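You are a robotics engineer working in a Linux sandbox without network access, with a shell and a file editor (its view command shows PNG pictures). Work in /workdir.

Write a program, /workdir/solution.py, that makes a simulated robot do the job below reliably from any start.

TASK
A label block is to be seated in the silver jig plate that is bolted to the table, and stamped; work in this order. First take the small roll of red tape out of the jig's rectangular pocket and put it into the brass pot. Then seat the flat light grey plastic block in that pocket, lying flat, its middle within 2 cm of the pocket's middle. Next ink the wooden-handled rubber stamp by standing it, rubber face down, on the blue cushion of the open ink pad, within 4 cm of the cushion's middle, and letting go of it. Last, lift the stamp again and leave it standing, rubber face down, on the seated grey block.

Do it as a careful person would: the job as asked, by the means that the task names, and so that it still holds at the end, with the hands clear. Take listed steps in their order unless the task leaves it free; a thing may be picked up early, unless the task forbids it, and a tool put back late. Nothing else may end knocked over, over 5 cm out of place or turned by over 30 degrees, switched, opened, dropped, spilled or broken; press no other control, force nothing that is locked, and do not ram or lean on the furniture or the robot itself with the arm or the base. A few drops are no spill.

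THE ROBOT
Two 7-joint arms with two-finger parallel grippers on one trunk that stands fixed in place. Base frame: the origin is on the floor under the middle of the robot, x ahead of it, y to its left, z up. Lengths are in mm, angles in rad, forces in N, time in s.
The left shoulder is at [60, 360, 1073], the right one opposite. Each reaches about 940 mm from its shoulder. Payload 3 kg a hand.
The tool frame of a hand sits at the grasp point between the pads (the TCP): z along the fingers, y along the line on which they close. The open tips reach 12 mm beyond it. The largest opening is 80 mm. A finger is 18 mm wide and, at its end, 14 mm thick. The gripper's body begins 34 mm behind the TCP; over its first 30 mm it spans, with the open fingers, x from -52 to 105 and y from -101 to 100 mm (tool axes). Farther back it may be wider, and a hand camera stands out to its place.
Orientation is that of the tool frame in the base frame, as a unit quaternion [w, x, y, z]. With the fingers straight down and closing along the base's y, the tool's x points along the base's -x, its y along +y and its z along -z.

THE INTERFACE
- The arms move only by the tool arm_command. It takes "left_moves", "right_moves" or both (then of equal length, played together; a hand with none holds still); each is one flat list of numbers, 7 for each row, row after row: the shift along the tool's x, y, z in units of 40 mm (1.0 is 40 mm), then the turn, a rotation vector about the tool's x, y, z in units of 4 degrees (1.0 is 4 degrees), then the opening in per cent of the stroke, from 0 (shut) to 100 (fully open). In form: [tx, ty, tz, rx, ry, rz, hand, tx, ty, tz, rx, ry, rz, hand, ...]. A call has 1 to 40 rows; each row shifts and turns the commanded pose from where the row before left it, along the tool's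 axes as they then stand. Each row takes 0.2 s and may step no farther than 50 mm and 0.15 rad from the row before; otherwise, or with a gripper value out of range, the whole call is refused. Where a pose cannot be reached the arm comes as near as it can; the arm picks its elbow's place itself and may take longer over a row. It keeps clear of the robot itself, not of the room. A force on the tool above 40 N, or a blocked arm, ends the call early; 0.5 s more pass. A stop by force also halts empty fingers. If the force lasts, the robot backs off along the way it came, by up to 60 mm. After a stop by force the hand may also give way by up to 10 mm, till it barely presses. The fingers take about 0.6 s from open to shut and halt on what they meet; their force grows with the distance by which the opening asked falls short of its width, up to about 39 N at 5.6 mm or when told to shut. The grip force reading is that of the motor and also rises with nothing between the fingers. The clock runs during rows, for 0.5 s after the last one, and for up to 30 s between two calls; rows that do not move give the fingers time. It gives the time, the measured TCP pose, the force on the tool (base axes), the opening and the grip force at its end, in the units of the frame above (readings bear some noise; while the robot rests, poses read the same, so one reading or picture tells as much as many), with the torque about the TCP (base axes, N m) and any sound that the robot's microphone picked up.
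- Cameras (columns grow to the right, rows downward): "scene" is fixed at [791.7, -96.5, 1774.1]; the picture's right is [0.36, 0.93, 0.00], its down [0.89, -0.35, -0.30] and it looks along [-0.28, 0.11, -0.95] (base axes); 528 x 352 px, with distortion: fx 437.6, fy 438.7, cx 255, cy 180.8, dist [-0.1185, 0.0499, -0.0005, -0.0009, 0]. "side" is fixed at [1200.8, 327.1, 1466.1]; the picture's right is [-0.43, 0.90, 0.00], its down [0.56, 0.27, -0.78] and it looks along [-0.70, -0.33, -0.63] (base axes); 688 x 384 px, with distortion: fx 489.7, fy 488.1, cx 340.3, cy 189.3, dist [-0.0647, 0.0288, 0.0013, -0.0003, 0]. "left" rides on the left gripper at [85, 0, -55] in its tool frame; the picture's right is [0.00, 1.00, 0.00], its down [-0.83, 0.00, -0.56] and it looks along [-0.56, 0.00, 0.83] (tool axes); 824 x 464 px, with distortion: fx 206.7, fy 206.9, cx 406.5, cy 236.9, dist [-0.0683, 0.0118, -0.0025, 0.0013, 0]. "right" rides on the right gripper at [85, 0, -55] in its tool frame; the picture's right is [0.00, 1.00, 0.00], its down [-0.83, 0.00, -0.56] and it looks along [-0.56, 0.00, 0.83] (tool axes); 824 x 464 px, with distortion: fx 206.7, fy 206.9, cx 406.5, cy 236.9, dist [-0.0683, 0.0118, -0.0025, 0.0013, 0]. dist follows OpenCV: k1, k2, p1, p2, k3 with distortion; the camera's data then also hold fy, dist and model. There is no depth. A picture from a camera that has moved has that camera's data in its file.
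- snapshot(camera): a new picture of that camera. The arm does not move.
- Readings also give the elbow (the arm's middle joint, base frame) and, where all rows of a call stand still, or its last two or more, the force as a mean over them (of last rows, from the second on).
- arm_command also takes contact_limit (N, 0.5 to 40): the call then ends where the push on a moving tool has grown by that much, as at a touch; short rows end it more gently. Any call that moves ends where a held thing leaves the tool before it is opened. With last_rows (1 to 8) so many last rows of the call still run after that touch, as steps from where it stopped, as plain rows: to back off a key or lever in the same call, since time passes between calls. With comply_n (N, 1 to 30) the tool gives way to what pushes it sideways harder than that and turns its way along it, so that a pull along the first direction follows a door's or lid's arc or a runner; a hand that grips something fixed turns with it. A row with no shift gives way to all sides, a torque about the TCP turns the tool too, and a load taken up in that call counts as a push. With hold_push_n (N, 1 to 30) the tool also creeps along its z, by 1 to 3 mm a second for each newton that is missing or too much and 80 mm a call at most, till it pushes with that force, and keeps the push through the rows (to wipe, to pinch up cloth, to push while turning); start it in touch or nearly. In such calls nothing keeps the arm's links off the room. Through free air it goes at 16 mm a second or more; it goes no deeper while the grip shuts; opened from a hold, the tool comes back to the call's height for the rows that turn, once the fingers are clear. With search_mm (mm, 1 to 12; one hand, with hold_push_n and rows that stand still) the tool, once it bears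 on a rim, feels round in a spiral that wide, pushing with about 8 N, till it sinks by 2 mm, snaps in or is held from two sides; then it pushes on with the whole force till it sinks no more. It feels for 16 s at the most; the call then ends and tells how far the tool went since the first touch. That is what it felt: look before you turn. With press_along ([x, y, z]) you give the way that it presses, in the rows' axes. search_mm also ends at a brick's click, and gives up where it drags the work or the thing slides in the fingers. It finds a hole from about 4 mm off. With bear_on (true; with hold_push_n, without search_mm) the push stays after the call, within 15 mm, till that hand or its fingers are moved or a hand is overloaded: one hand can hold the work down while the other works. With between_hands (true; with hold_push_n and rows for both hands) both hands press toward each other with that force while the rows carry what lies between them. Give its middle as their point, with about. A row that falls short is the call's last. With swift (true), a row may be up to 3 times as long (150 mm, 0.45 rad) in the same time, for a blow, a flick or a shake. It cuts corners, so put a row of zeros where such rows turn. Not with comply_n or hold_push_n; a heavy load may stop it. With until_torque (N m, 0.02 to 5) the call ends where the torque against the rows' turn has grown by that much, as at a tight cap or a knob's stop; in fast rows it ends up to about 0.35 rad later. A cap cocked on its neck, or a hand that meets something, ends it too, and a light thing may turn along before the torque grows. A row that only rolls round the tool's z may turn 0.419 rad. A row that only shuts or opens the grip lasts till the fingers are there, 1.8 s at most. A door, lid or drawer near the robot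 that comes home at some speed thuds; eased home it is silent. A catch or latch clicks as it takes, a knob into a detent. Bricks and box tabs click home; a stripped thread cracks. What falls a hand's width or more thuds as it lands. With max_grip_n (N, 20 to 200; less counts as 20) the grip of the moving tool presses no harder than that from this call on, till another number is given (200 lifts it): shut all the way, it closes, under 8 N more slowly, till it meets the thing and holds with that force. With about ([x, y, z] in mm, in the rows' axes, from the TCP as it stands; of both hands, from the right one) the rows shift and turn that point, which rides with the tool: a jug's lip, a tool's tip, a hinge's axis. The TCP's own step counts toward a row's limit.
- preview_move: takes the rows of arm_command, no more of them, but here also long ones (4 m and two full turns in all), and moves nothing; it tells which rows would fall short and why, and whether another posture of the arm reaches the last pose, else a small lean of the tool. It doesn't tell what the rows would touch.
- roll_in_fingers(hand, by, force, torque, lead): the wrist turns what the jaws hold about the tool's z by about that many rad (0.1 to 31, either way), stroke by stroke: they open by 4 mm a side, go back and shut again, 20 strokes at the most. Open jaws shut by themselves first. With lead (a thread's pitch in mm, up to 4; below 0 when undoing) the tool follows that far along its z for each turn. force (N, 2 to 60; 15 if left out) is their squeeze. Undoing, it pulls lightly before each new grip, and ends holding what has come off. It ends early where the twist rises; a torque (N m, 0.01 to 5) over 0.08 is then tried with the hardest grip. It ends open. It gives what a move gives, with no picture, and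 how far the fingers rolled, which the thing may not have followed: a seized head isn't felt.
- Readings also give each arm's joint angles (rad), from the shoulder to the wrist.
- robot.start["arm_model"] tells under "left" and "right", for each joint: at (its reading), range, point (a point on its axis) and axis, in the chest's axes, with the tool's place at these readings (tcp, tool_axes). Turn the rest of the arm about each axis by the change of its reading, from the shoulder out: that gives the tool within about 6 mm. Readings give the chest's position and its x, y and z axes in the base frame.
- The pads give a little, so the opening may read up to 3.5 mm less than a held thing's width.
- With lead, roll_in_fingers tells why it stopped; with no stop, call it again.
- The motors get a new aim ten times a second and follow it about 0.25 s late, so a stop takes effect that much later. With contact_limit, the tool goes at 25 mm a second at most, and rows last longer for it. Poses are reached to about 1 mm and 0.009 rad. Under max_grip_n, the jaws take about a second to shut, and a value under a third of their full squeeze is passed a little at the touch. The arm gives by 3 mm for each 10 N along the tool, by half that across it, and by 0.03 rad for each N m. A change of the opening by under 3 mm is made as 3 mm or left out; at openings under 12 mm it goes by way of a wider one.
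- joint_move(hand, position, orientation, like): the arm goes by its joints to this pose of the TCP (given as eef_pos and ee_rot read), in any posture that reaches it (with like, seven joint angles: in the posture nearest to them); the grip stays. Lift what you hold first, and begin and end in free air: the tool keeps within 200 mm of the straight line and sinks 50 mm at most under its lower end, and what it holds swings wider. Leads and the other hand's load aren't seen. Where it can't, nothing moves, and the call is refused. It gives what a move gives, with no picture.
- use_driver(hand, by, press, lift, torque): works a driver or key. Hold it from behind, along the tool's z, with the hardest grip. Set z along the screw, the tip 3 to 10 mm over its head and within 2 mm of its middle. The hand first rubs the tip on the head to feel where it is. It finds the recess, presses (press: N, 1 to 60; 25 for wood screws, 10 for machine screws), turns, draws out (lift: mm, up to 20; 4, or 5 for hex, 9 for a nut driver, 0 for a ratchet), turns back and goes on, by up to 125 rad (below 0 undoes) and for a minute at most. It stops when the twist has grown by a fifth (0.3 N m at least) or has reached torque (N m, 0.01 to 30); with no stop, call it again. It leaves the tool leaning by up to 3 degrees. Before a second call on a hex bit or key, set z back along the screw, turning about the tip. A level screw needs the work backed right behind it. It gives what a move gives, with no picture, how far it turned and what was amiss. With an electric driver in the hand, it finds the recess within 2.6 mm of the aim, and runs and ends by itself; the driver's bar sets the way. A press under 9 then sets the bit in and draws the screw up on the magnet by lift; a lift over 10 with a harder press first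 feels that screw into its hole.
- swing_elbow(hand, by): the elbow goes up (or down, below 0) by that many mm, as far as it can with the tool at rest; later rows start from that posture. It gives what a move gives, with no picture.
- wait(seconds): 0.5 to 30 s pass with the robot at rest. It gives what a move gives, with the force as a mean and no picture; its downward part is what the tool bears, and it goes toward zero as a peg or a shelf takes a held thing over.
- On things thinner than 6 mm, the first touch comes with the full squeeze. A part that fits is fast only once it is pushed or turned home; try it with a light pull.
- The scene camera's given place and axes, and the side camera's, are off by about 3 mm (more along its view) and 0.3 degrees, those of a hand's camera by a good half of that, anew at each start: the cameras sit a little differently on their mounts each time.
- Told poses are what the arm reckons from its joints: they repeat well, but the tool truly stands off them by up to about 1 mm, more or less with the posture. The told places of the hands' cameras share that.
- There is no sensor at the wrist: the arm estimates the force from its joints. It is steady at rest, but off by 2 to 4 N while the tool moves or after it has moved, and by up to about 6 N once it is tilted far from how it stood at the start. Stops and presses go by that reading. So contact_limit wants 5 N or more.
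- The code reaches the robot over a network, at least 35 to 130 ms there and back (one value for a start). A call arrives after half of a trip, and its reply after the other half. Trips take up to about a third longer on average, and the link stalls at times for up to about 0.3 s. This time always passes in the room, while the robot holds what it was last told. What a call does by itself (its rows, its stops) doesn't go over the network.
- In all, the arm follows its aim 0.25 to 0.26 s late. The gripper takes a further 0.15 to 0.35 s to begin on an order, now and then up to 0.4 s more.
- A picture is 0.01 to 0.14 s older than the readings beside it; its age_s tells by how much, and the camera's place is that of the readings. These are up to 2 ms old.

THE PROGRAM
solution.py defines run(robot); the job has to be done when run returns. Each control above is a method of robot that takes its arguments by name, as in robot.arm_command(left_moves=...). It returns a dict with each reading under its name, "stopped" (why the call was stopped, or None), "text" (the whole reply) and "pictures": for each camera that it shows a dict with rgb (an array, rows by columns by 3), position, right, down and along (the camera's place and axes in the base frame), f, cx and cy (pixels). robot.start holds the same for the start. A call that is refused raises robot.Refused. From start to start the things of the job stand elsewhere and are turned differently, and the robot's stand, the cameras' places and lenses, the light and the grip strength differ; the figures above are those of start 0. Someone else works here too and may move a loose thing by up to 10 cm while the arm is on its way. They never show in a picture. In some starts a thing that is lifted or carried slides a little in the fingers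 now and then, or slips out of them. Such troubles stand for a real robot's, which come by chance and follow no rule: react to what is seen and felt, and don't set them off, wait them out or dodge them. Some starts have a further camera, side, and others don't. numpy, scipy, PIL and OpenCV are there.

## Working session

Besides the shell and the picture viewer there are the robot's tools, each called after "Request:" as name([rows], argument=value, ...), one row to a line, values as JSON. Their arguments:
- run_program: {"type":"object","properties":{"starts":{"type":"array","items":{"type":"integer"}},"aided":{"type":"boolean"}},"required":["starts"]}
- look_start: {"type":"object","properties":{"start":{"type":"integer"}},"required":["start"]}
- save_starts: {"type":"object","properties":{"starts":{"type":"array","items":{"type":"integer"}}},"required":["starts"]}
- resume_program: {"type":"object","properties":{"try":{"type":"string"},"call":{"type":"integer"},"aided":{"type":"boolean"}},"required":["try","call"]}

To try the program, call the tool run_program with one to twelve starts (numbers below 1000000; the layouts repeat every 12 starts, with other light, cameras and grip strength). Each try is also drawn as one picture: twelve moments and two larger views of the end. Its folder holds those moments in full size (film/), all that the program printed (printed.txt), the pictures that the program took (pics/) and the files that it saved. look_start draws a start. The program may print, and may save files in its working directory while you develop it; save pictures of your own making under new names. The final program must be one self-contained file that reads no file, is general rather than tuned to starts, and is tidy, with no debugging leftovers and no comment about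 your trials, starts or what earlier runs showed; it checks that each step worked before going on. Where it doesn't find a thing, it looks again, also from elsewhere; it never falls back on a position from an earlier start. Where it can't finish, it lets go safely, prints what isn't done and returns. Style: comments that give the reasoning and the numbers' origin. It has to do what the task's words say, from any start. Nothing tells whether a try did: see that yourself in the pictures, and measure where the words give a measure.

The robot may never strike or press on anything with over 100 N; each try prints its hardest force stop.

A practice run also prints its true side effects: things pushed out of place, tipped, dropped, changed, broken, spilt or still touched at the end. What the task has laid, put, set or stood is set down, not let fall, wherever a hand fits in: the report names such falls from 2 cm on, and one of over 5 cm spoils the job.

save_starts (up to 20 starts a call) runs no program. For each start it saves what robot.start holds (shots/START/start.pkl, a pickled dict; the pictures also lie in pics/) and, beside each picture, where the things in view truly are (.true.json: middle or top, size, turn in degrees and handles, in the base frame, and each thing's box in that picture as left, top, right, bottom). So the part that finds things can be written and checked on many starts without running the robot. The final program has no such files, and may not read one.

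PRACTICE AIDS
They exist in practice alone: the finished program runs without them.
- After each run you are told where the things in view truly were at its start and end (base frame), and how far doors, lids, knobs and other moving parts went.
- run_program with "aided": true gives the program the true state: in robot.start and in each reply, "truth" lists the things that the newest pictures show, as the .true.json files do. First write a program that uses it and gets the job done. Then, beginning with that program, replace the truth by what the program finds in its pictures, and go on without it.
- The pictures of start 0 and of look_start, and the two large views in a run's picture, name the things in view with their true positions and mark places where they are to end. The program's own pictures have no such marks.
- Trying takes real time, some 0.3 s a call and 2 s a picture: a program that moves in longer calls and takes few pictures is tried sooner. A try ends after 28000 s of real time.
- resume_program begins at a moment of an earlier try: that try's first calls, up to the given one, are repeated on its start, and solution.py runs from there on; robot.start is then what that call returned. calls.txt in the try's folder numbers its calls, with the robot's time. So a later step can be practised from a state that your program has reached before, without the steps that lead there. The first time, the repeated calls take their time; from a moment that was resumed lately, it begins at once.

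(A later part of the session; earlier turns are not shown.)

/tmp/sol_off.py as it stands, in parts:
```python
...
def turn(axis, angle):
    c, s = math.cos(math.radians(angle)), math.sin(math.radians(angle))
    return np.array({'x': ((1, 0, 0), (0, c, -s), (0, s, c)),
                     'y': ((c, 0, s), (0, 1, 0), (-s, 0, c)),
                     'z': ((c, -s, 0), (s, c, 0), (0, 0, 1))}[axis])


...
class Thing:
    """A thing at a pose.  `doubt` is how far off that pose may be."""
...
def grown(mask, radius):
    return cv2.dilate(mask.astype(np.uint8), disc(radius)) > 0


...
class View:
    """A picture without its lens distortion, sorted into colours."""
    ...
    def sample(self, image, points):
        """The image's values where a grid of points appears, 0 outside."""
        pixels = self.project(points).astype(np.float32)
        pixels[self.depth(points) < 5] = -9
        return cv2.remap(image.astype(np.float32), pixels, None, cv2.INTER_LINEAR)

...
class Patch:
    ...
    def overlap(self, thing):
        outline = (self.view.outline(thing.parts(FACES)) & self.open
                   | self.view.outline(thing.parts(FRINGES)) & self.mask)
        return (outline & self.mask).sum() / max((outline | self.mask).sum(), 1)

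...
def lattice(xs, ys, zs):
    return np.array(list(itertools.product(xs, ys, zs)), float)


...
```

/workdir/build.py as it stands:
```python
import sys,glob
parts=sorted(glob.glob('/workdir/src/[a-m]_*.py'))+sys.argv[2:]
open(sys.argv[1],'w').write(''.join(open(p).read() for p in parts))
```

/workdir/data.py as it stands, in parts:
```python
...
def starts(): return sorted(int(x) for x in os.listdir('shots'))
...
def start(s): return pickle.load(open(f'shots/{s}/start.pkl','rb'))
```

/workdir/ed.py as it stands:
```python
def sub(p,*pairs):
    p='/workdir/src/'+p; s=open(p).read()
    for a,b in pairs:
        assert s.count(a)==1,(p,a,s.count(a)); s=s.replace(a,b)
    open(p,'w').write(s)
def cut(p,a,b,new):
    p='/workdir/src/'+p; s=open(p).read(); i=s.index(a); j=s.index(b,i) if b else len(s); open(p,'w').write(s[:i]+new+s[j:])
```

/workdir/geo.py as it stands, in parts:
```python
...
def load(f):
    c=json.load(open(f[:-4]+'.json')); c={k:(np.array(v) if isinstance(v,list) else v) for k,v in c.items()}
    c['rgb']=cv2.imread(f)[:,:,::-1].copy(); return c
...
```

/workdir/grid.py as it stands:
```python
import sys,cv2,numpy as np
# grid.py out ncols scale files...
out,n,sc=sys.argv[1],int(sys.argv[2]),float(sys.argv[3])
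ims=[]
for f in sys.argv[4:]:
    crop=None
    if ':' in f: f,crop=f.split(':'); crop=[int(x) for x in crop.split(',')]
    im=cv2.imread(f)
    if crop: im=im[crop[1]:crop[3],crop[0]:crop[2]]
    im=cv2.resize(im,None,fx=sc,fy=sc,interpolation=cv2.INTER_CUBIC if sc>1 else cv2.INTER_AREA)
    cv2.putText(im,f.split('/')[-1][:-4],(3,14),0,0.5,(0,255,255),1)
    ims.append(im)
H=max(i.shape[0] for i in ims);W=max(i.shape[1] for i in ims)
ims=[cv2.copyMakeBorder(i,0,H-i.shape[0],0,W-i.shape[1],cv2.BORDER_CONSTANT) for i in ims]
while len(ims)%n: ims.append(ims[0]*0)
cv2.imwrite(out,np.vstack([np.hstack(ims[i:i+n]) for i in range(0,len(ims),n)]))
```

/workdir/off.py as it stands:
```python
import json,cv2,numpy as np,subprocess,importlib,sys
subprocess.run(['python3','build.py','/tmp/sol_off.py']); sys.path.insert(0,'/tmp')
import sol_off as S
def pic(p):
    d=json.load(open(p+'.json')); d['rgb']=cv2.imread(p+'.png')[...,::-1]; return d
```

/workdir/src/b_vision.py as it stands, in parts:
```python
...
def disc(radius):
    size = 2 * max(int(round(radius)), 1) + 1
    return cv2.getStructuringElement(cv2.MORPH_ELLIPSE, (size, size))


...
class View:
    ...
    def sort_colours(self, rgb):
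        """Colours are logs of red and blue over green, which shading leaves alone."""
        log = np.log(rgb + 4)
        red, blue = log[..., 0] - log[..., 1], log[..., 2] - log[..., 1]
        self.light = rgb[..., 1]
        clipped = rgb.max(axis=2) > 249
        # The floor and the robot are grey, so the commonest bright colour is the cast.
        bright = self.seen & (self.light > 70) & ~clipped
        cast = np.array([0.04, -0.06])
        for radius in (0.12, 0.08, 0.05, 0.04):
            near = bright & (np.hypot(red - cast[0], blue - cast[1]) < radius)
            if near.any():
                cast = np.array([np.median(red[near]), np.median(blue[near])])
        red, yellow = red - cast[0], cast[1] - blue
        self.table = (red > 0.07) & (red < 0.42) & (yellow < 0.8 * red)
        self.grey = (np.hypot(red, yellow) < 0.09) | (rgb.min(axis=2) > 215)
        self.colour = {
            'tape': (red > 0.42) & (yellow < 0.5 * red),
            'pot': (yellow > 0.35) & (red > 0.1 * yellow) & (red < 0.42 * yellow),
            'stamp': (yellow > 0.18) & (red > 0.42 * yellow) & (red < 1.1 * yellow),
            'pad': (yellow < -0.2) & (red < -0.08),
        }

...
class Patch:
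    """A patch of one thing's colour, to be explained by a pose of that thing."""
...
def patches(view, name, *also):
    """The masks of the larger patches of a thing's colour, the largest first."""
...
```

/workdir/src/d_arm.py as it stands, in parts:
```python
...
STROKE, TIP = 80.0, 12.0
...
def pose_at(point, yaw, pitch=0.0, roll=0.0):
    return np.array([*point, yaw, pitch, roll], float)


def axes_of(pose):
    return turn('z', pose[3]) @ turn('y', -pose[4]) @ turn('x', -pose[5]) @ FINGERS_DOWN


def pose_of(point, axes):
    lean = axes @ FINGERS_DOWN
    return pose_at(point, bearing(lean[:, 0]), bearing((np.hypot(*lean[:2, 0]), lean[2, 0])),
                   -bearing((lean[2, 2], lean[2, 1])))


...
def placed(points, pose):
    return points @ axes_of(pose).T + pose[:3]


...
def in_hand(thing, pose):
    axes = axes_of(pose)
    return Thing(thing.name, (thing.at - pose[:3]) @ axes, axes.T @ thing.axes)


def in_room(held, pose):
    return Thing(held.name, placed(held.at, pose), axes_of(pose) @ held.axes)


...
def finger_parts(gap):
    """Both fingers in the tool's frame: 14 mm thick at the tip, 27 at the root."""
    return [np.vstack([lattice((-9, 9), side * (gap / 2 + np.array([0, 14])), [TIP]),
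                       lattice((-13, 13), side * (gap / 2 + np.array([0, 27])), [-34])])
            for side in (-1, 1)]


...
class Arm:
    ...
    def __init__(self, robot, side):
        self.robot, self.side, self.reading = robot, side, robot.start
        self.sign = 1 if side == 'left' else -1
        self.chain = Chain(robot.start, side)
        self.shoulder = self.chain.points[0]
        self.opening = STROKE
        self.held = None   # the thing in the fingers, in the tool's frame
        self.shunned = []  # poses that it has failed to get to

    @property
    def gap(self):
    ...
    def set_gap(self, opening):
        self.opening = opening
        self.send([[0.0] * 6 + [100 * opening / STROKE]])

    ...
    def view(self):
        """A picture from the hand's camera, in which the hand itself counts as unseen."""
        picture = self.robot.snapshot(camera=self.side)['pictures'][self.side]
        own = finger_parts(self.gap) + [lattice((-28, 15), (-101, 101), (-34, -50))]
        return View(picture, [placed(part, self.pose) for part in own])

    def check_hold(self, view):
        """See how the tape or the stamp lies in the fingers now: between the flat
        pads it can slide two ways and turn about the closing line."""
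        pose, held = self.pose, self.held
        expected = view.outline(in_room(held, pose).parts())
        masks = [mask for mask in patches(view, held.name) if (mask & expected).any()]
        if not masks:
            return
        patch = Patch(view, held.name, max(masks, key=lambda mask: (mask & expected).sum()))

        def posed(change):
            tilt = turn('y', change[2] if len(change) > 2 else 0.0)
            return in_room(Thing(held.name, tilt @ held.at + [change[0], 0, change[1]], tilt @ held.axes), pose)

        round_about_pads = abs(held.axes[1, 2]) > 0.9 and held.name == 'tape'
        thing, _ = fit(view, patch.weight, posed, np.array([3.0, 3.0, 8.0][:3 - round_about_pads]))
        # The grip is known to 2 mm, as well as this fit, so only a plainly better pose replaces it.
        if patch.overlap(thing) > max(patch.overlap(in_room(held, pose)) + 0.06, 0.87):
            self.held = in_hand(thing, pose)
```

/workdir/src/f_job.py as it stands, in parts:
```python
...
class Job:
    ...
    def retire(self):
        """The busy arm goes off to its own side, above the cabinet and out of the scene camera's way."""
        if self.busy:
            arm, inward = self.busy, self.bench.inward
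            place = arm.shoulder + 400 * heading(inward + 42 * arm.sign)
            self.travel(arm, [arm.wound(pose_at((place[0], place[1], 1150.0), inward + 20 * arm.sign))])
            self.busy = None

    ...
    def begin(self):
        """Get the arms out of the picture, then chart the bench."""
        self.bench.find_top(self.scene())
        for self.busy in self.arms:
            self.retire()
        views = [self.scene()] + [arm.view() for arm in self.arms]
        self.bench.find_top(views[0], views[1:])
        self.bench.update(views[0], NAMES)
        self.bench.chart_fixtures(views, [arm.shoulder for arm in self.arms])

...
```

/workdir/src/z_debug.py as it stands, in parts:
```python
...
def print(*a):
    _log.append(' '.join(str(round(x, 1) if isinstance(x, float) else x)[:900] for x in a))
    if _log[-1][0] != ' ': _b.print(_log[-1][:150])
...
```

View /tmp/a.png

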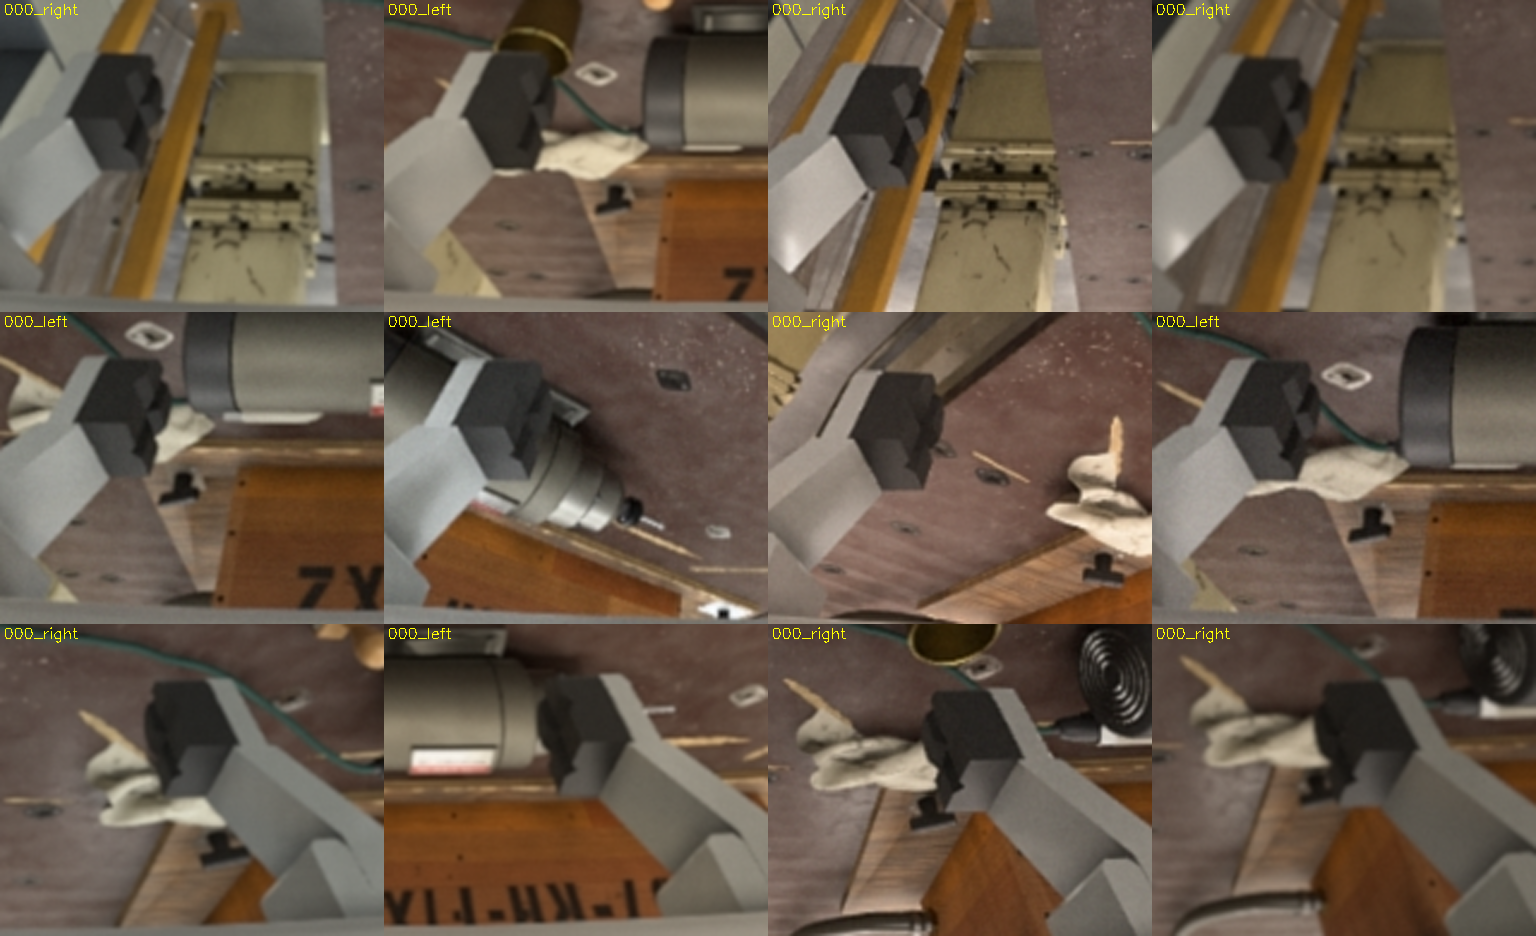

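```bash
cd /workdir; cat > dev/t_cal.py <<'E'
import sys,time,glob,pickle; sys.path.insert(0,'/workdir')
from off import *; import data
np.set_printoptions(precision=2,suppress=True,linewidth=200)
from scipy.optimize import minimize
def tool_of(p):
    C=np.array([p['right'],p['down'],p['along']]); a=np.radians(34)
    Ct=np.array([[0,1,0],[-np.cos(a),0,-np.sin(a)],[-np.sin(a),0,np.cos(a)]]); R=C.T@Ct
    return R, np.array(p['position'])-R@S.CAMERA
P=[(n,k,data.start(n)['pictures'][k]) for n in data.starts() for k in('left','right')]
st=data.start(0); p=st['pictures']['left']; print(np.array([p['right'],p['down'],p['along']]),p['position'],st['left_eef_pos'])
V=[(S.View(p),*tool_of(p)) for n,k,p in P]
def pts(q):
    a,b,c=np.array([9,q[0],12.]),np.array([9,q[1],q[2]]),np.array([-9,q[3],q[4]])
    L=np.vstack([np.linspace(a,b,12)[2:-2],np.linspace(b,c,12)[2:-2]]); 
    return [np.vstack([(L+[0,s,0])*[1,m,1] for m in(1,-1)]) for s in(1,-1)]
def score(v,R,t,q,D):
    o,i=pts(q); f=lambda X:v.sample(v.light,(X[None]-D[:,None])@R.T+t)
    o,i=f(o),f(i); return ((o-i)).mean(1)
g=np.arange(-7,7.1,1.); D0=S.lattice(g,g,g); g=np.arange(-1,1.1,.2); D1=S.lattice(g,g,g)
def est(v,R,t,q):
    d=D0[np.argmax(score(v,R,t,q,D0))]; s=score(v,R,t,q,d+D1); return (d+D1)[np.argmax(s)],s.max()
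q=np.array([50,48.6,-4,48.6,-4.])
for it in range(3):
    E=[est(*x,q) for x in V]; D=np.array([e[0] for e in E]); m=D.mean(0); print('mean',m,'sd',D.std(0),'max',np.abs(D).max(0),'score',np.percentile([e[1] for e in E],(0,5,50)))
    D=D-m; r=minimize(lambda q:-np.mean([score(*x,q,d[None])[0] for x,d in zip(V,D)]),q,method='Nelder-Mead',options={'initial_simplex':q+np.vstack([np.zeros(5),np.eye(5)]),'xatol':.03,'fatol':9}); q=r.x; print(q,-r.fun)
for (n,k,p),d in list(zip(P,D))[:24]: print(n,k,d,end='; ')
print()
for run in('020_start9','020_start0','020_start7'):
  for k in('right','left'):
    print(run,k,*[est(S.View(p),*tool_of(p),q)[0].round(1) for p in [pic(f[:-4]) for f in sorted(glob.glob(f'runs/{run}/pics/*_{k}.png'))[:7]]])
E
python3 dev/t_cal.py
```

```text
[[ 0.    1.    0.  ]
 [ 0.83 -0.    0.56]
 [ 0.56 -0.   -0.83]] [ 437.5  223.3 1191.8] [522.0, 224.1, 1137.0]
mean [-0.25  0.12  0.83] sd [1.22 0.99 1.76] max [4.2 3.  4.8] score [55.5  67.02 80.29]
[49.41 49.42 -4.52 57.44  4.47] 87.50639343261719
mean [-0.    0.11 -0.01] sd [1.23 1.03 1.89] max [4. 3. 5.] score [61.77 73.76 89.01]
[49.35 49.47 -4.45 57.56  4.58] 88.31047058105469
mean [-0.    0.11  0.  ] sd [1.22 1.03 1.89] max [3.8 3.  5. ] score [61.77 73.69 89.17]
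[49.35 49.49 -4.44 57.55  4.58] 88.31391906738281
0 left [ 0.   -1.71  1.4 ]; 0 right [ 0.4   1.49 -0.8 ]; 1 left [ 0.2  -0.51 -1.  ]; 1 right [ 1.   -1.11 -2.61]; 2 left [ 1.6  -0.71  1.6 ]; 2 right [-0.4   0.29  3.19]; 3 left [-1.8   0.29  3.19]; 3 right [-0.6   0.89 -0.  ]; 4 left [ 3.4   0.89 -1.4 ]; 4 right [-2.6   0.89  2.39]; 5 left [-2.4  -0.31  0.39]; 5 right [ 1.2   1.29 -4.61]; 6 left [-0.2  -0.31 -0.2 ]; 6 right [ 1.   -0.31 -0.  ]; 7 left [ 2.2  -0.91 -5.  ]; 7 right [ 1.2   0.49 -0.4 ]; 8 left [-1.    1.29  1.4 ]; 8 right [ 1.6  -0.71 -0.2 ]; 9 left [-1.8  -0.71 -0.8 ]; 9 right [-3.8  -0.11  4.  ]; 10 left [0.2  0.49 2.39]; 10 right [ 1.4   1.09 -3.41]; 11 left [-2.2   0.09 -1.4 ]; 11 right [-2.2   0.89  3.  ]; 
020_start9 right [-3.8 -0.   4. ] [-4. -0.  4.] [-3.8 -0.   4. ] [ 0.  -7.4  0.6] [-3.8  0.2  3.8] [-3.8 -0.   3.8] [-3.8 -0.   3.8]
020_start9 left [-1.8 -0.6 -0.8] [-1.8 -0.6 -0.8] [-1.8 -0.6 -0.8] [5.4 3.8 4.4] [7.4 1.  5.6]
020_start0 right [ 0.4  1.6 -0.8] [ 0.4  1.6 -0.8] [ 0.6  1.8 -0.8] [ 4.  -6.6 -4. ] [ 0.2  1.8 -0.6] [ 1.   1.8 -0.8] [-8.   5.8  6. ]
020_start0 left [ 0.2 -1.6  1.4] [ 0.2 -1.6  1.4]
020_start7 right [ 1.2  0.6 -0.4] [ 1.   0.6 -0.4] [ 1.2  0.6 -0.4] [ 6.8  7.8 -6.2] [ 0.8  0.8 -0.4] [ 1.   0.6 -0.4] [ 1.   0.6 -0.4]
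020_start7 left [ 2.2 -0.8 -5. ] [ 2.2 -1.  -5. ] [ 2.4 -0.8 -5.2] [6.6 2.8 0.2] [6.4 7.  5.6]
```

```bash
cd /workdir; sed -i 's/np.array(\[-9,q\[3\],q\[4\]\])/np.array([-9,q[3],q[2]])/; s/q=np.array(\[50,48.6,-4,48.6,-4.\])/q=np.array([49.4,49.4,-4.4,49.4])/; s/np.zeros(5),np.eye(5)/np.zeros(4),np.eye(4)/; /^for run in/,$d' dev/t_cal.py; python3 dev/t_cal.py; python3 grid.py /tmp/a.png 2 1 runs/020_start7/pics/047_left.png runs/020_start9/pics/047_left.png runs/020_start7/pics/079_right.png runs/020_start9/pics/069_right.png runs/020_start7/pics/080_scene.png runs/020_start9/pics/070_scene.png
```

```text
[[ 0.    1.    0.  ]
 [ 0.83 -0.    0.56]
 [ 0.56 -0.   -0.83]] [ 437.5  223.3 1191.8] [522.0, 224.1, 1137.0]
mean [-0.02  0.11 -0.34] sd [1.23 1.   1.77] max [4. 3. 5.] score [58.07 69.09 83.09]
[49.26 49.61 -3.74 49.81] 83.66645812988281
mean [ 0.04  0.11 -0.  ] sd [1.22 1.01 1.78] max [4.  3.  4.8] score [58.63 69.79 83.8 ]
[49.26 49.61 -3.74 49.81] 83.6654281616211
mean [ 0.04  0.11 -0.  ] sd [1.22 1.01 1.78] max [4.  3.  4.8] score [58.63 69.79 83.8 ]
[49.26 49.61 -3.74 49.81] 83.6654281616211
0 left [-0.04 -1.72  1.4 ]; 0 right [ 0.36  1.48 -0.6 ]; 1 left [ 0.16 -0.52 -0.8 ]; 1 right [ 0.96 -1.12 -2.6 ]; 2 left [ 1.36 -0.72  1.6 ]; 2 right [-0.44  0.28  3.  ]; 3 left [-1.84  0.28  3.2 ]; 3 right [-0.84  0.88  0.  ]; 4 left [ 3.36  0.68 -1.2 ]; 4 right [-2.44  0.88  2.2 ]; 5 left [-2.44 -0.32  0.4 ]; 5 right [ 1.36  1.08 -4.4 ]; 6 left [-0.44 -0.32 -0.2 ]; 6 right [ 0.96 -0.32  0.  ]; 7 left [ 2.36 -0.92 -4.8 ]; 7 right [ 1.16  0.48 -0.4 ]; 8 left [-1.04  1.28  1.4 ]; 8 right [ 1.76 -0.72 -0.2 ]; 9 left [-1.84 -0.72 -0.8 ]; 9 right [-4.04 -0.12  3.8 ]; 10 left [0.36 0.48 2.2 ]; 10 right [ 1.56  0.88 -3.2 ]; 11 left [-2.04  0.08 -1.4 ]; 11 right [-2.04  0.88  2.8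 ]; 
```

View /tmp/a.png

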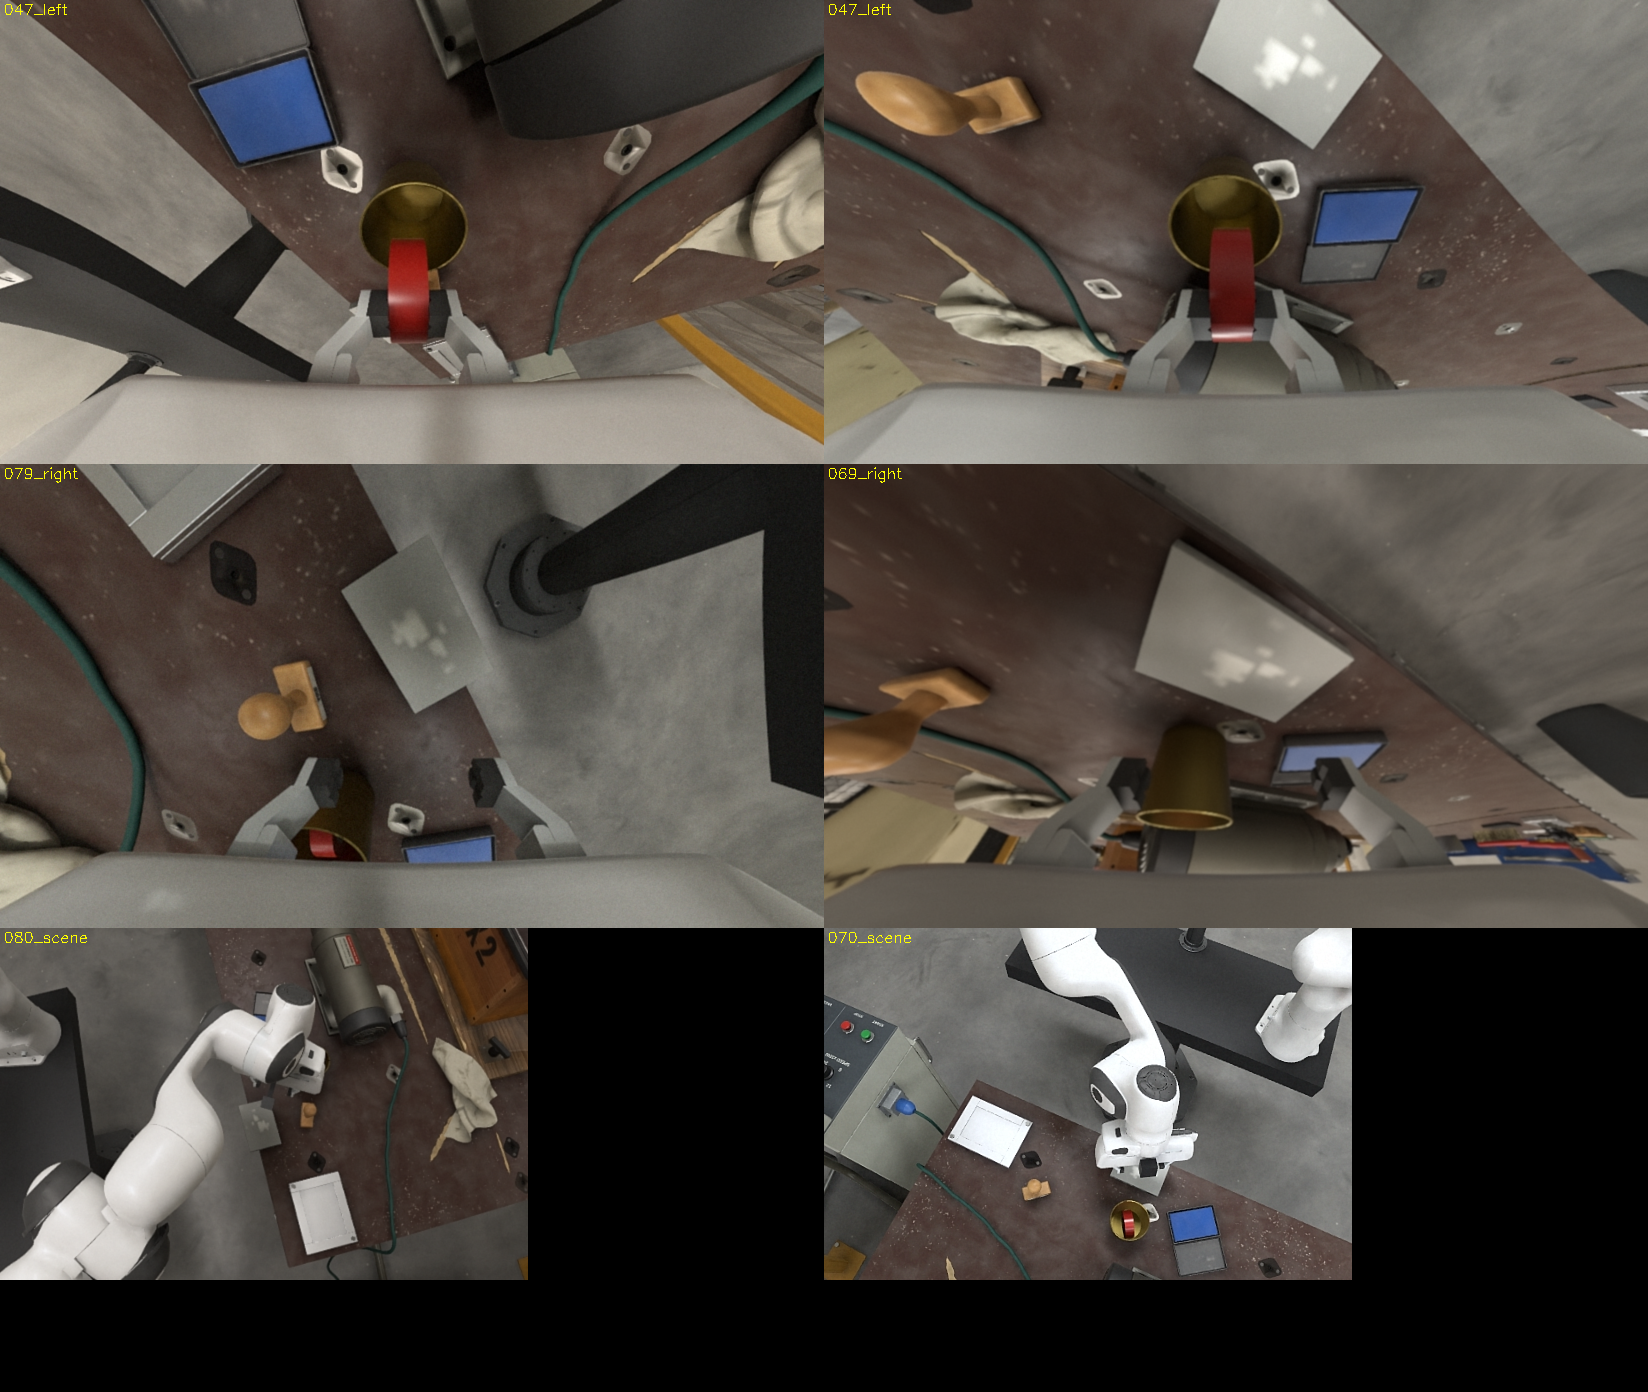

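```bash
cd /workdir; python3 - <<'E'
from ed import *
sub('d_arm.py',
("""        self.shunned = []  # poses that it has failed to get to
""","""        self.shunned = []  # poses that it has failed to get to
        self.mount = np.zeros(3)  # how far its camera sits from where it is said to, in the tool's frame
"""),
("""        picture = self.robot.snapshot(camera=self.side)['pictures'][self.side]
        own = finger_parts(self.gap) + [lattice((-28, 15), (-101, 101), (-34, -50))]
        return View(picture, [placed(part, self.pose) for part in own])
""",'''        picture = dict(self.robot.snapshot(camera=self.side)['pictures'][self.side])
        picture['position'] = picture['position'] + axes_of(self.pose) @ self.mount
        own = finger_parts(self.gap) + [lattice((-28, 15), (-101, 101), (-34, -50))]
        return View(picture, [placed(part, self.pose) for part in own])

    def calibrate(self):
        """The camera sits up to 5 mm off its told place.  Find that from the open fingers: each black
        pad meets its pale finger 9.6 mm behind its face, along a side and then across its root."""
        corners = np.array([(9, 9.3, TIP), (9, 9.6, -3.7), (-9, 9.8, -3.7)]) + (0, self.gap / 2, 0)
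        seam = np.vstack([np.linspace(start, end, 12)[2:-2] for start, end in zip(corners, corners[1:])])
        pale, black = [np.vstack([seam + (0, more, 0), (seam + (0, more, 0)) * (1, -1, 1)]) for more in (1, -1)]
        view, best = self.view(), np.zeros(3)
        for steps in (np.arange(-7.0, 7.5), np.arange(-1.0, 1.1, 0.2)):
            shifts = best + lattice(steps, steps, steps)
            outside, inside = [view.sample(view.light, placed(points - shifts[:, None], self.pose))
                               for points in (pale, black)]
            best = shifts[np.argmax((outside - inside).sum(axis=1))]
        self.mount += best
'''))
sub('f_job.py',("""        for self.busy in self.arms:
            self.retire()
""","""        for self.busy in self.arms:
            self.busy.set_gap(STROKE)
            self.busy.calibrate()
            self.retire()
"""))
E
cat > dev/replay.py <<'E'
# loads the hand pictures of runs with their truth, calibrated
import sys,glob,pickle,os; sys.path.insert(0,'/workdir')
from off import *
np.set_printoptions(precision=1,suppress=True,linewidth=200)
a=np.radians(34); Ct=np.array([[0,1,0],[-np.cos(a),0,-np.sin(a)],[-np.sin(a),0,np.cos(a)]])
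class FA(S.Arm):
    pose=None; gap=80.
    def __init__(s,side): s.side=side; s.mount=np.zeros(3); s.robot=s; s.held=None
    def put(s,p,gap=80.):
        R=np.array([p['right'],p['down'],p['along']]).T@Ct; s.pose=S.pose_of(np.array(p['position'])-R@[84.5,0,-54.8],R); s.p=p; s.gap=gap
    def snapshot(s,camera): return {'pictures':{camera:s.p}}
def run(r):
    L=pickle.load(open(f'{r}/pics.pkl','rb')); F=[f[:-4] for f in sorted(glob.glob(f'{r}/pics/*.png')) if '/000_' not in f]
    if len(L)!=len(F) or len(L[0])!=4 or not os.path.exists(f'{r}/pics/000_left.png'): return
    arms={k:FA(k) for k in('left','right')}
    for k,arm in arms.items(): arm.put(pic(f'{r}/pics/000_{k}')); arm.calibrate()
    for (n,cam,pos,T),f in zip(L,F):
        p=pic(f); arm=arms.get(cam)
        if arm: arm.put(p)
        yield n,f,cam,arm,p,T
E
cat > dev/t_hold.py <<'E'
from replay import *
for r in sorted(glob.glob('runs/0*')):
  if not os.path.exists(r+'/pics.pkl'): continue
  try: it=list(range(0)); g=run(r)
  except Exception: continue
  for n,f,cam,arm,p,T in g:
    t=T.get('tape')
    if not arm or not t: continue
    loc=(np.array(t['centre'])-arm.pose[:3])@S.axes_of(arm.pose)
    if np.linalg.norm(loc)>45 or abs(loc[1])>4: continue
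    faces=loc[2]>18
    arm.gap=19. if faces else 62.
    arm.held=S.Thing('tape',(0,0,26),S.turn('x',90)) if faces else S.in_hand(S.Thing('tape',(0,0,0),np.eye(3)),S.pose_at((-3,0,12),0,30))
    h0=arm.held; arm.check_hold(arm.view())
    print(f[5:],faces,'true-nominal',loc-h0.at,'fit err',getattr(arm,'dbg',(h0.at,))[0]-loc,np.round(getattr(arm,'dbg',(0,0,0))[1:],2).tolist(),'taken'*(arm.held is not h0))
E
python3 - <<'E'
from ed import *
sub('d_arm.py',("""        # The grip is known to 2 mm""","""        self.dbg = in_hand(thing, pose).at, patch.overlap(thing), patch.overlap(in_room(held, pose))
        # The grip is known to 2 mm"""))
E
cd /workdir; python3 dev/t_hold.py 2>&1 | tail -40
```

```text
015_start0/pics/027_right False true-nominal [-1.3 -0.9  2.5] fit err [ 3.6  0.9 -2.4] [0.98, 0.88] taken
015_start0/pics/030_right False true-nominal [-1.  -0.7  2.4] fit err [ 2.7  0.7 -2. ] [0.98, 0.88] taken
015_start5/pics/024_right False true-nominal [-0.3 -0.7 -0.8] fit err [3.2 0.7 0.2] [0.98, 0.89] taken
015_start5/pics/043_right True true-nominal [-0.3 -0.8  1.8] fit err [ 0.9  0.8 -1.6] [0.96, 0.96] 
015_start7/pics/028_right False true-nominal [-0.4  0.5  0.4] fit err [ 3.2 -0.5 -0.9] [0.98, 0.89] taken
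015_start7/pics/051_left True true-nominal [-3.1  1.7  1. ] fit err [ 4.1 -1.7  0.4] [0.96, 0.93] 
020_start0/pics/027_right False true-nominal [-1.2 -0.8 -0. ] fit err [ 3.8  0.8 -1.4] [0.98, 0.92] 
020_start0/pics/047_right True true-nominal [-2.   0.9  2.1] fit err [ 2.2 -0.9 -1.3] [0.94, 0.93] 
020_start0/pics/050_right True true-nominal [-1.9  0.9  2.3] fit err [ 4.7 -0.9  2.5] [0.94, 0.86] taken
020_start10/pics/031_right False true-nominal [-1.7 -0.6  0.2] fit err [ 3.2  0.6 -0.5] [0.98, 0.94] 
020_start7/pics/024_right False true-nominal [-1.   0.7 -0.6] fit err [ 2.6 -0.7 -0.3] [0.98, 0.96] 
020_start7/pics/047_left True true-nominal [-10.5   1.3   1. ] fit err [-3.1 -1.3  4.3] [0.96, 0.91] 
020_start9/pics/024_right False true-nominal [-6.  -0.7  5. ] fit err [ 4.2  0.7 -2.5] [0.99, 0.95] 
020_start9/pics/047_left True true-nominal [-5.4 -0.   1.9] fit err [15.3  0.  -1.7] [0.93, 0.86] taken
```

```bash
cd /workdir; python3 - <<'E'
from ed import *
sub('b_vision.py',("""            'tape': (red > 0.42) & (yellow < 0.5 * red),
""","""            'tape': (red > 0.42) & (yellow < 0.5 * red) & (excess > 0.5 * cv2.dilate(excess, disc(3))),
"""),("""        self.colour = {
""","""        # Blur spreads the tape's strong red over a dark ground: its outline is where that has halved.
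        excess = rgb[..., 0] - rgb[..., 1]
        self.colour = {
"""))
E
python3 dev/t_hold.py 2>&1 | tail -40; python3 - <<'E'
import sys; sys.path.insert(0,'/workdir/dev')
from replay import *
ims=[]
for f in('020_start9/pics/047_left','020_start7/pics/047_left','020_start0/pics/050_right','015_start5/pics/024_right'):
    p=pic('runs/'+f); v=S.View(p); m=next(S.patches(v,'tape')); P=S.Patch(v,'tape',m)
    im=cv2.undistort(p['rgb'].copy(),np.array([[p['f'],0,p['cx']],[0,p['fy'],p['cy']],[0,0,1]]),np.array(p['dist']))
    im=cv2.resize(im[200:370,340:480],None,fx=3,fy=3,interpolation=cv2.INTER_CUBIC); mm=cv2.resize(P.mask[230:400,370:510].astype(np.uint8),None,fx=3,fy=3,interpolation=cv2.INTER_NEAREST)
    cv2.drawContours(im,cv2.findContours(mm,cv2.RETR_LIST,cv2.CHAIN_APPROX_NONE)[0],-1,(0,255,0),1); ims.append(im)
cv2.imwrite('/tmp/a.png',np.hstack(ims)[...,::-1])
E
```

```text
015_start0/pics/027_right False true-nominal [-1.3 -0.9  2.5] fit err [ 2.3  0.9 -1.5] [0.99, 0.9] taken
015_start0/pics/030_right False true-nominal [-1.  -0.7  2.4] fit err [ 1.9  0.7 -1.4] [0.99, 0.9] taken
015_start5/pics/024_right False true-nominal [-0.3 -0.7 -0.8] fit err [2.7 0.7 0.4] [0.98, 0.91] taken
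015_start5/pics/043_right True true-nominal [-0.3 -0.8  1.8] fit err [ 0.4  0.8 -0.5] [0.97, 0.96] 
015_start7/pics/028_right False true-nominal [-0.4  0.5  0.4] fit err [ 1.9 -0.5 -0.2] [0.99, 0.92] taken
015_start7/pics/051_left True true-nominal [-3.1  1.7  1. ] fit err [-0.5 -1.7  2.8] [0.96, 0.93] 
020_start0/pics/027_right False true-nominal [-1.2 -0.8 -0. ] fit err [ 2.2  0.8 -0.4] [0.98, 0.96] 
020_start0/pics/047_right True true-nominal [-2.   0.9  2.1] fit err [-0.3 -0.9  0.4] [0.95, 0.94] 
020_start0/pics/050_right True true-nominal [-1.9  0.9  2.3] fit err [ 4.6 -0.9  2.8] [0.94, 0.87] taken
020_start10/pics/031_right False true-nominal [-1.7 -0.6  0.2] fit err [ 2.2  0.6 -0.1] [0.98, 0.97] 
020_start7/pics/024_right False true-nominal [-1.   0.7 -0.6] fit err [ 1.5 -0.7  0.3] [0.99, 0.98] 
020_start7/pics/047_left True true-nominal [-10.5   1.3   1. ] fit err [-3.  -1.3  4.1] [0.97, 0.9] taken
020_start9/pics/024_right False true-nominal [-6.  -0.7  5. ] fit err [ 2.3  0.7 -1. ] [0.99, 0.93] taken
020_start9/pics/047_left True true-nominal [-5.4 -0.   1.9] fit err [7.1 0.  3.3] [0.95, 0.86] taken
```

View /tmp/a.png

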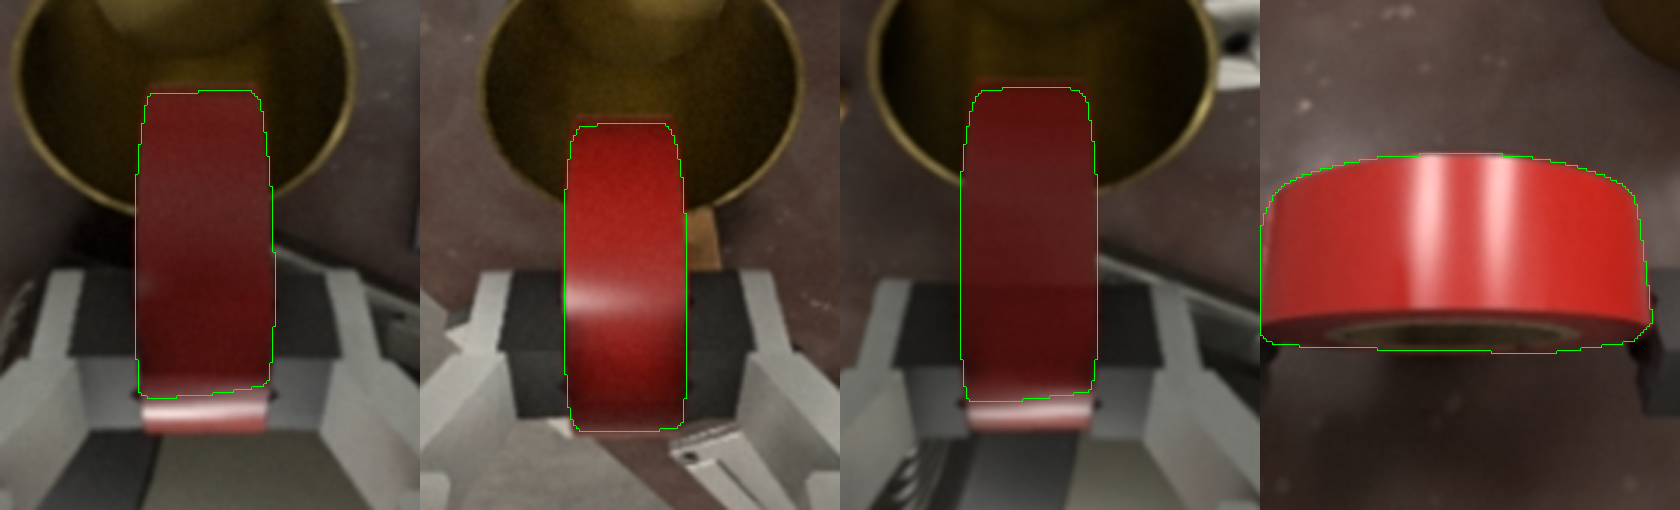

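```bash
cd /workdir; python3 - <<'E'
from ed import *
cut('d_arm.py',"        self.dbg = in_hand",None,"""        self.dbg = in_hand(thing, pose).at, patch.overlap(thing), patch.overlap(in_room(held, pose)), (patch.mask & ~grown(expected, 3)).sum() / patch.mask.sum()
        # The grip is known to 2 mm, as well as this fit, so only a plainly better pose replaces it.
        # Glare can hide a part of the thing, so some of it has to show where it was not expected.
        stray = (patch.mask & ~grown(expected, 3)).sum() / patch.mask.sum()
        if stray > 0.015 and patch.overlap(thing) > max(patch.overlap(in_room(held, pose)) + 0.04, 0.87):
            self.held = in_hand(thing, pose)
""")
E
sed -i 's/\[1:\],2)/[1:],3)/' dev/t_hold.py; python3 dev/t_hold.py 2>&1 | tail -40; cat > /tmp/t3.py <<'E'
import sys; sys.path.insert(0,'/workdir/dev')
from replay import *
ims=[]
for f in('020_start7/pics/079_right','020_start9/pics/069_right','020_start7/pics/068_right'):
    p=pic('runs/'+f); v=S.View(p)
    im=np.dstack([v.light]*3); im[v.table]*=[1.6,.6,.6]; im[v.grey]*=[.6,1.3,.6]; ims.append(cv2.resize(im.clip(0,255),None,fx=.66,fy=.66))
cv2.imwrite('/tmp/a.png',np.hstack(ims)[...,::-1])
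E
python3 /tmp/t3.py
```

```text
015_start0/pics/027_right False true-nominal [-1.3 -0.9  2.5] fit err [ 2.3  0.9 -1.5] [0.986, 0.902, 0.036] taken
015_start0/pics/030_right False true-nominal [-1.  -0.7  2.4] fit err [ 1.9  0.7 -1.4] [0.986, 0.903, 0.035] taken
015_start5/pics/024_right False true-nominal [-0.3 -0.7 -0.8] fit err [2.7 0.7 0.4] [0.983, 0.905, 0.008] 
015_start5/pics/043_right True true-nominal [-0.3 -0.8  1.8] fit err [ 0.4  0.8 -0.5] [0.975, 0.963, 0.0] 
015_start7/pics/028_right False true-nominal [-0.4  0.5  0.4] fit err [ 1.9 -0.5 -0.2] [0.988, 0.918, 0.001] 
015_start7/pics/051_left True true-nominal [-3.1  1.7  1. ] fit err [-0.5 -1.7  2.8] [0.956, 0.928, 0.0] 
020_start0/pics/027_right False true-nominal [-1.2 -0.8 -0. ] fit err [ 2.2  0.8 -0.4] [0.979, 0.956, 0.0] 
020_start0/pics/047_right True true-nominal [-2.   0.9  2.1] fit err [-0.3 -0.9  0.4] [0.954, 0.935, 0.0] 
020_start0/pics/050_right True true-nominal [-1.9  0.9  2.3] fit err [ 4.6 -0.9  2.8] [0.944, 0.866, 0.0] 
020_start10/pics/031_right False true-nominal [-1.7 -0.6  0.2] fit err [ 2.2  0.6 -0.1] [0.984, 0.97, 0.0] 
020_start7/pics/024_right False true-nominal [-1.   0.7 -0.6] fit err [ 1.5 -0.7  0.3] [0.986, 0.984, 0.0] 
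020_start7/pics/047_left True true-nominal [-10.5   1.3   1. ] fit err [-3.  -1.3  4.1] [0.966, 0.899, 0.007] 
020_start9/pics/024_right False true-nominal [-6.  -0.7  5. ] fit err [ 2.3  0.7 -1. ] [0.986, 0.925, 0.0] 
020_start9/pics/047_left True true-nominal [-5.4 -0.   1.9] fit err [7.1 0.  3.3] [0.946, 0.864, 0.0] [ WARN:0@0.711] global loadsave.cpp:1063 imwrite_ Unsupported depth image for selected encoder is fallbacked to CV_8U.
```

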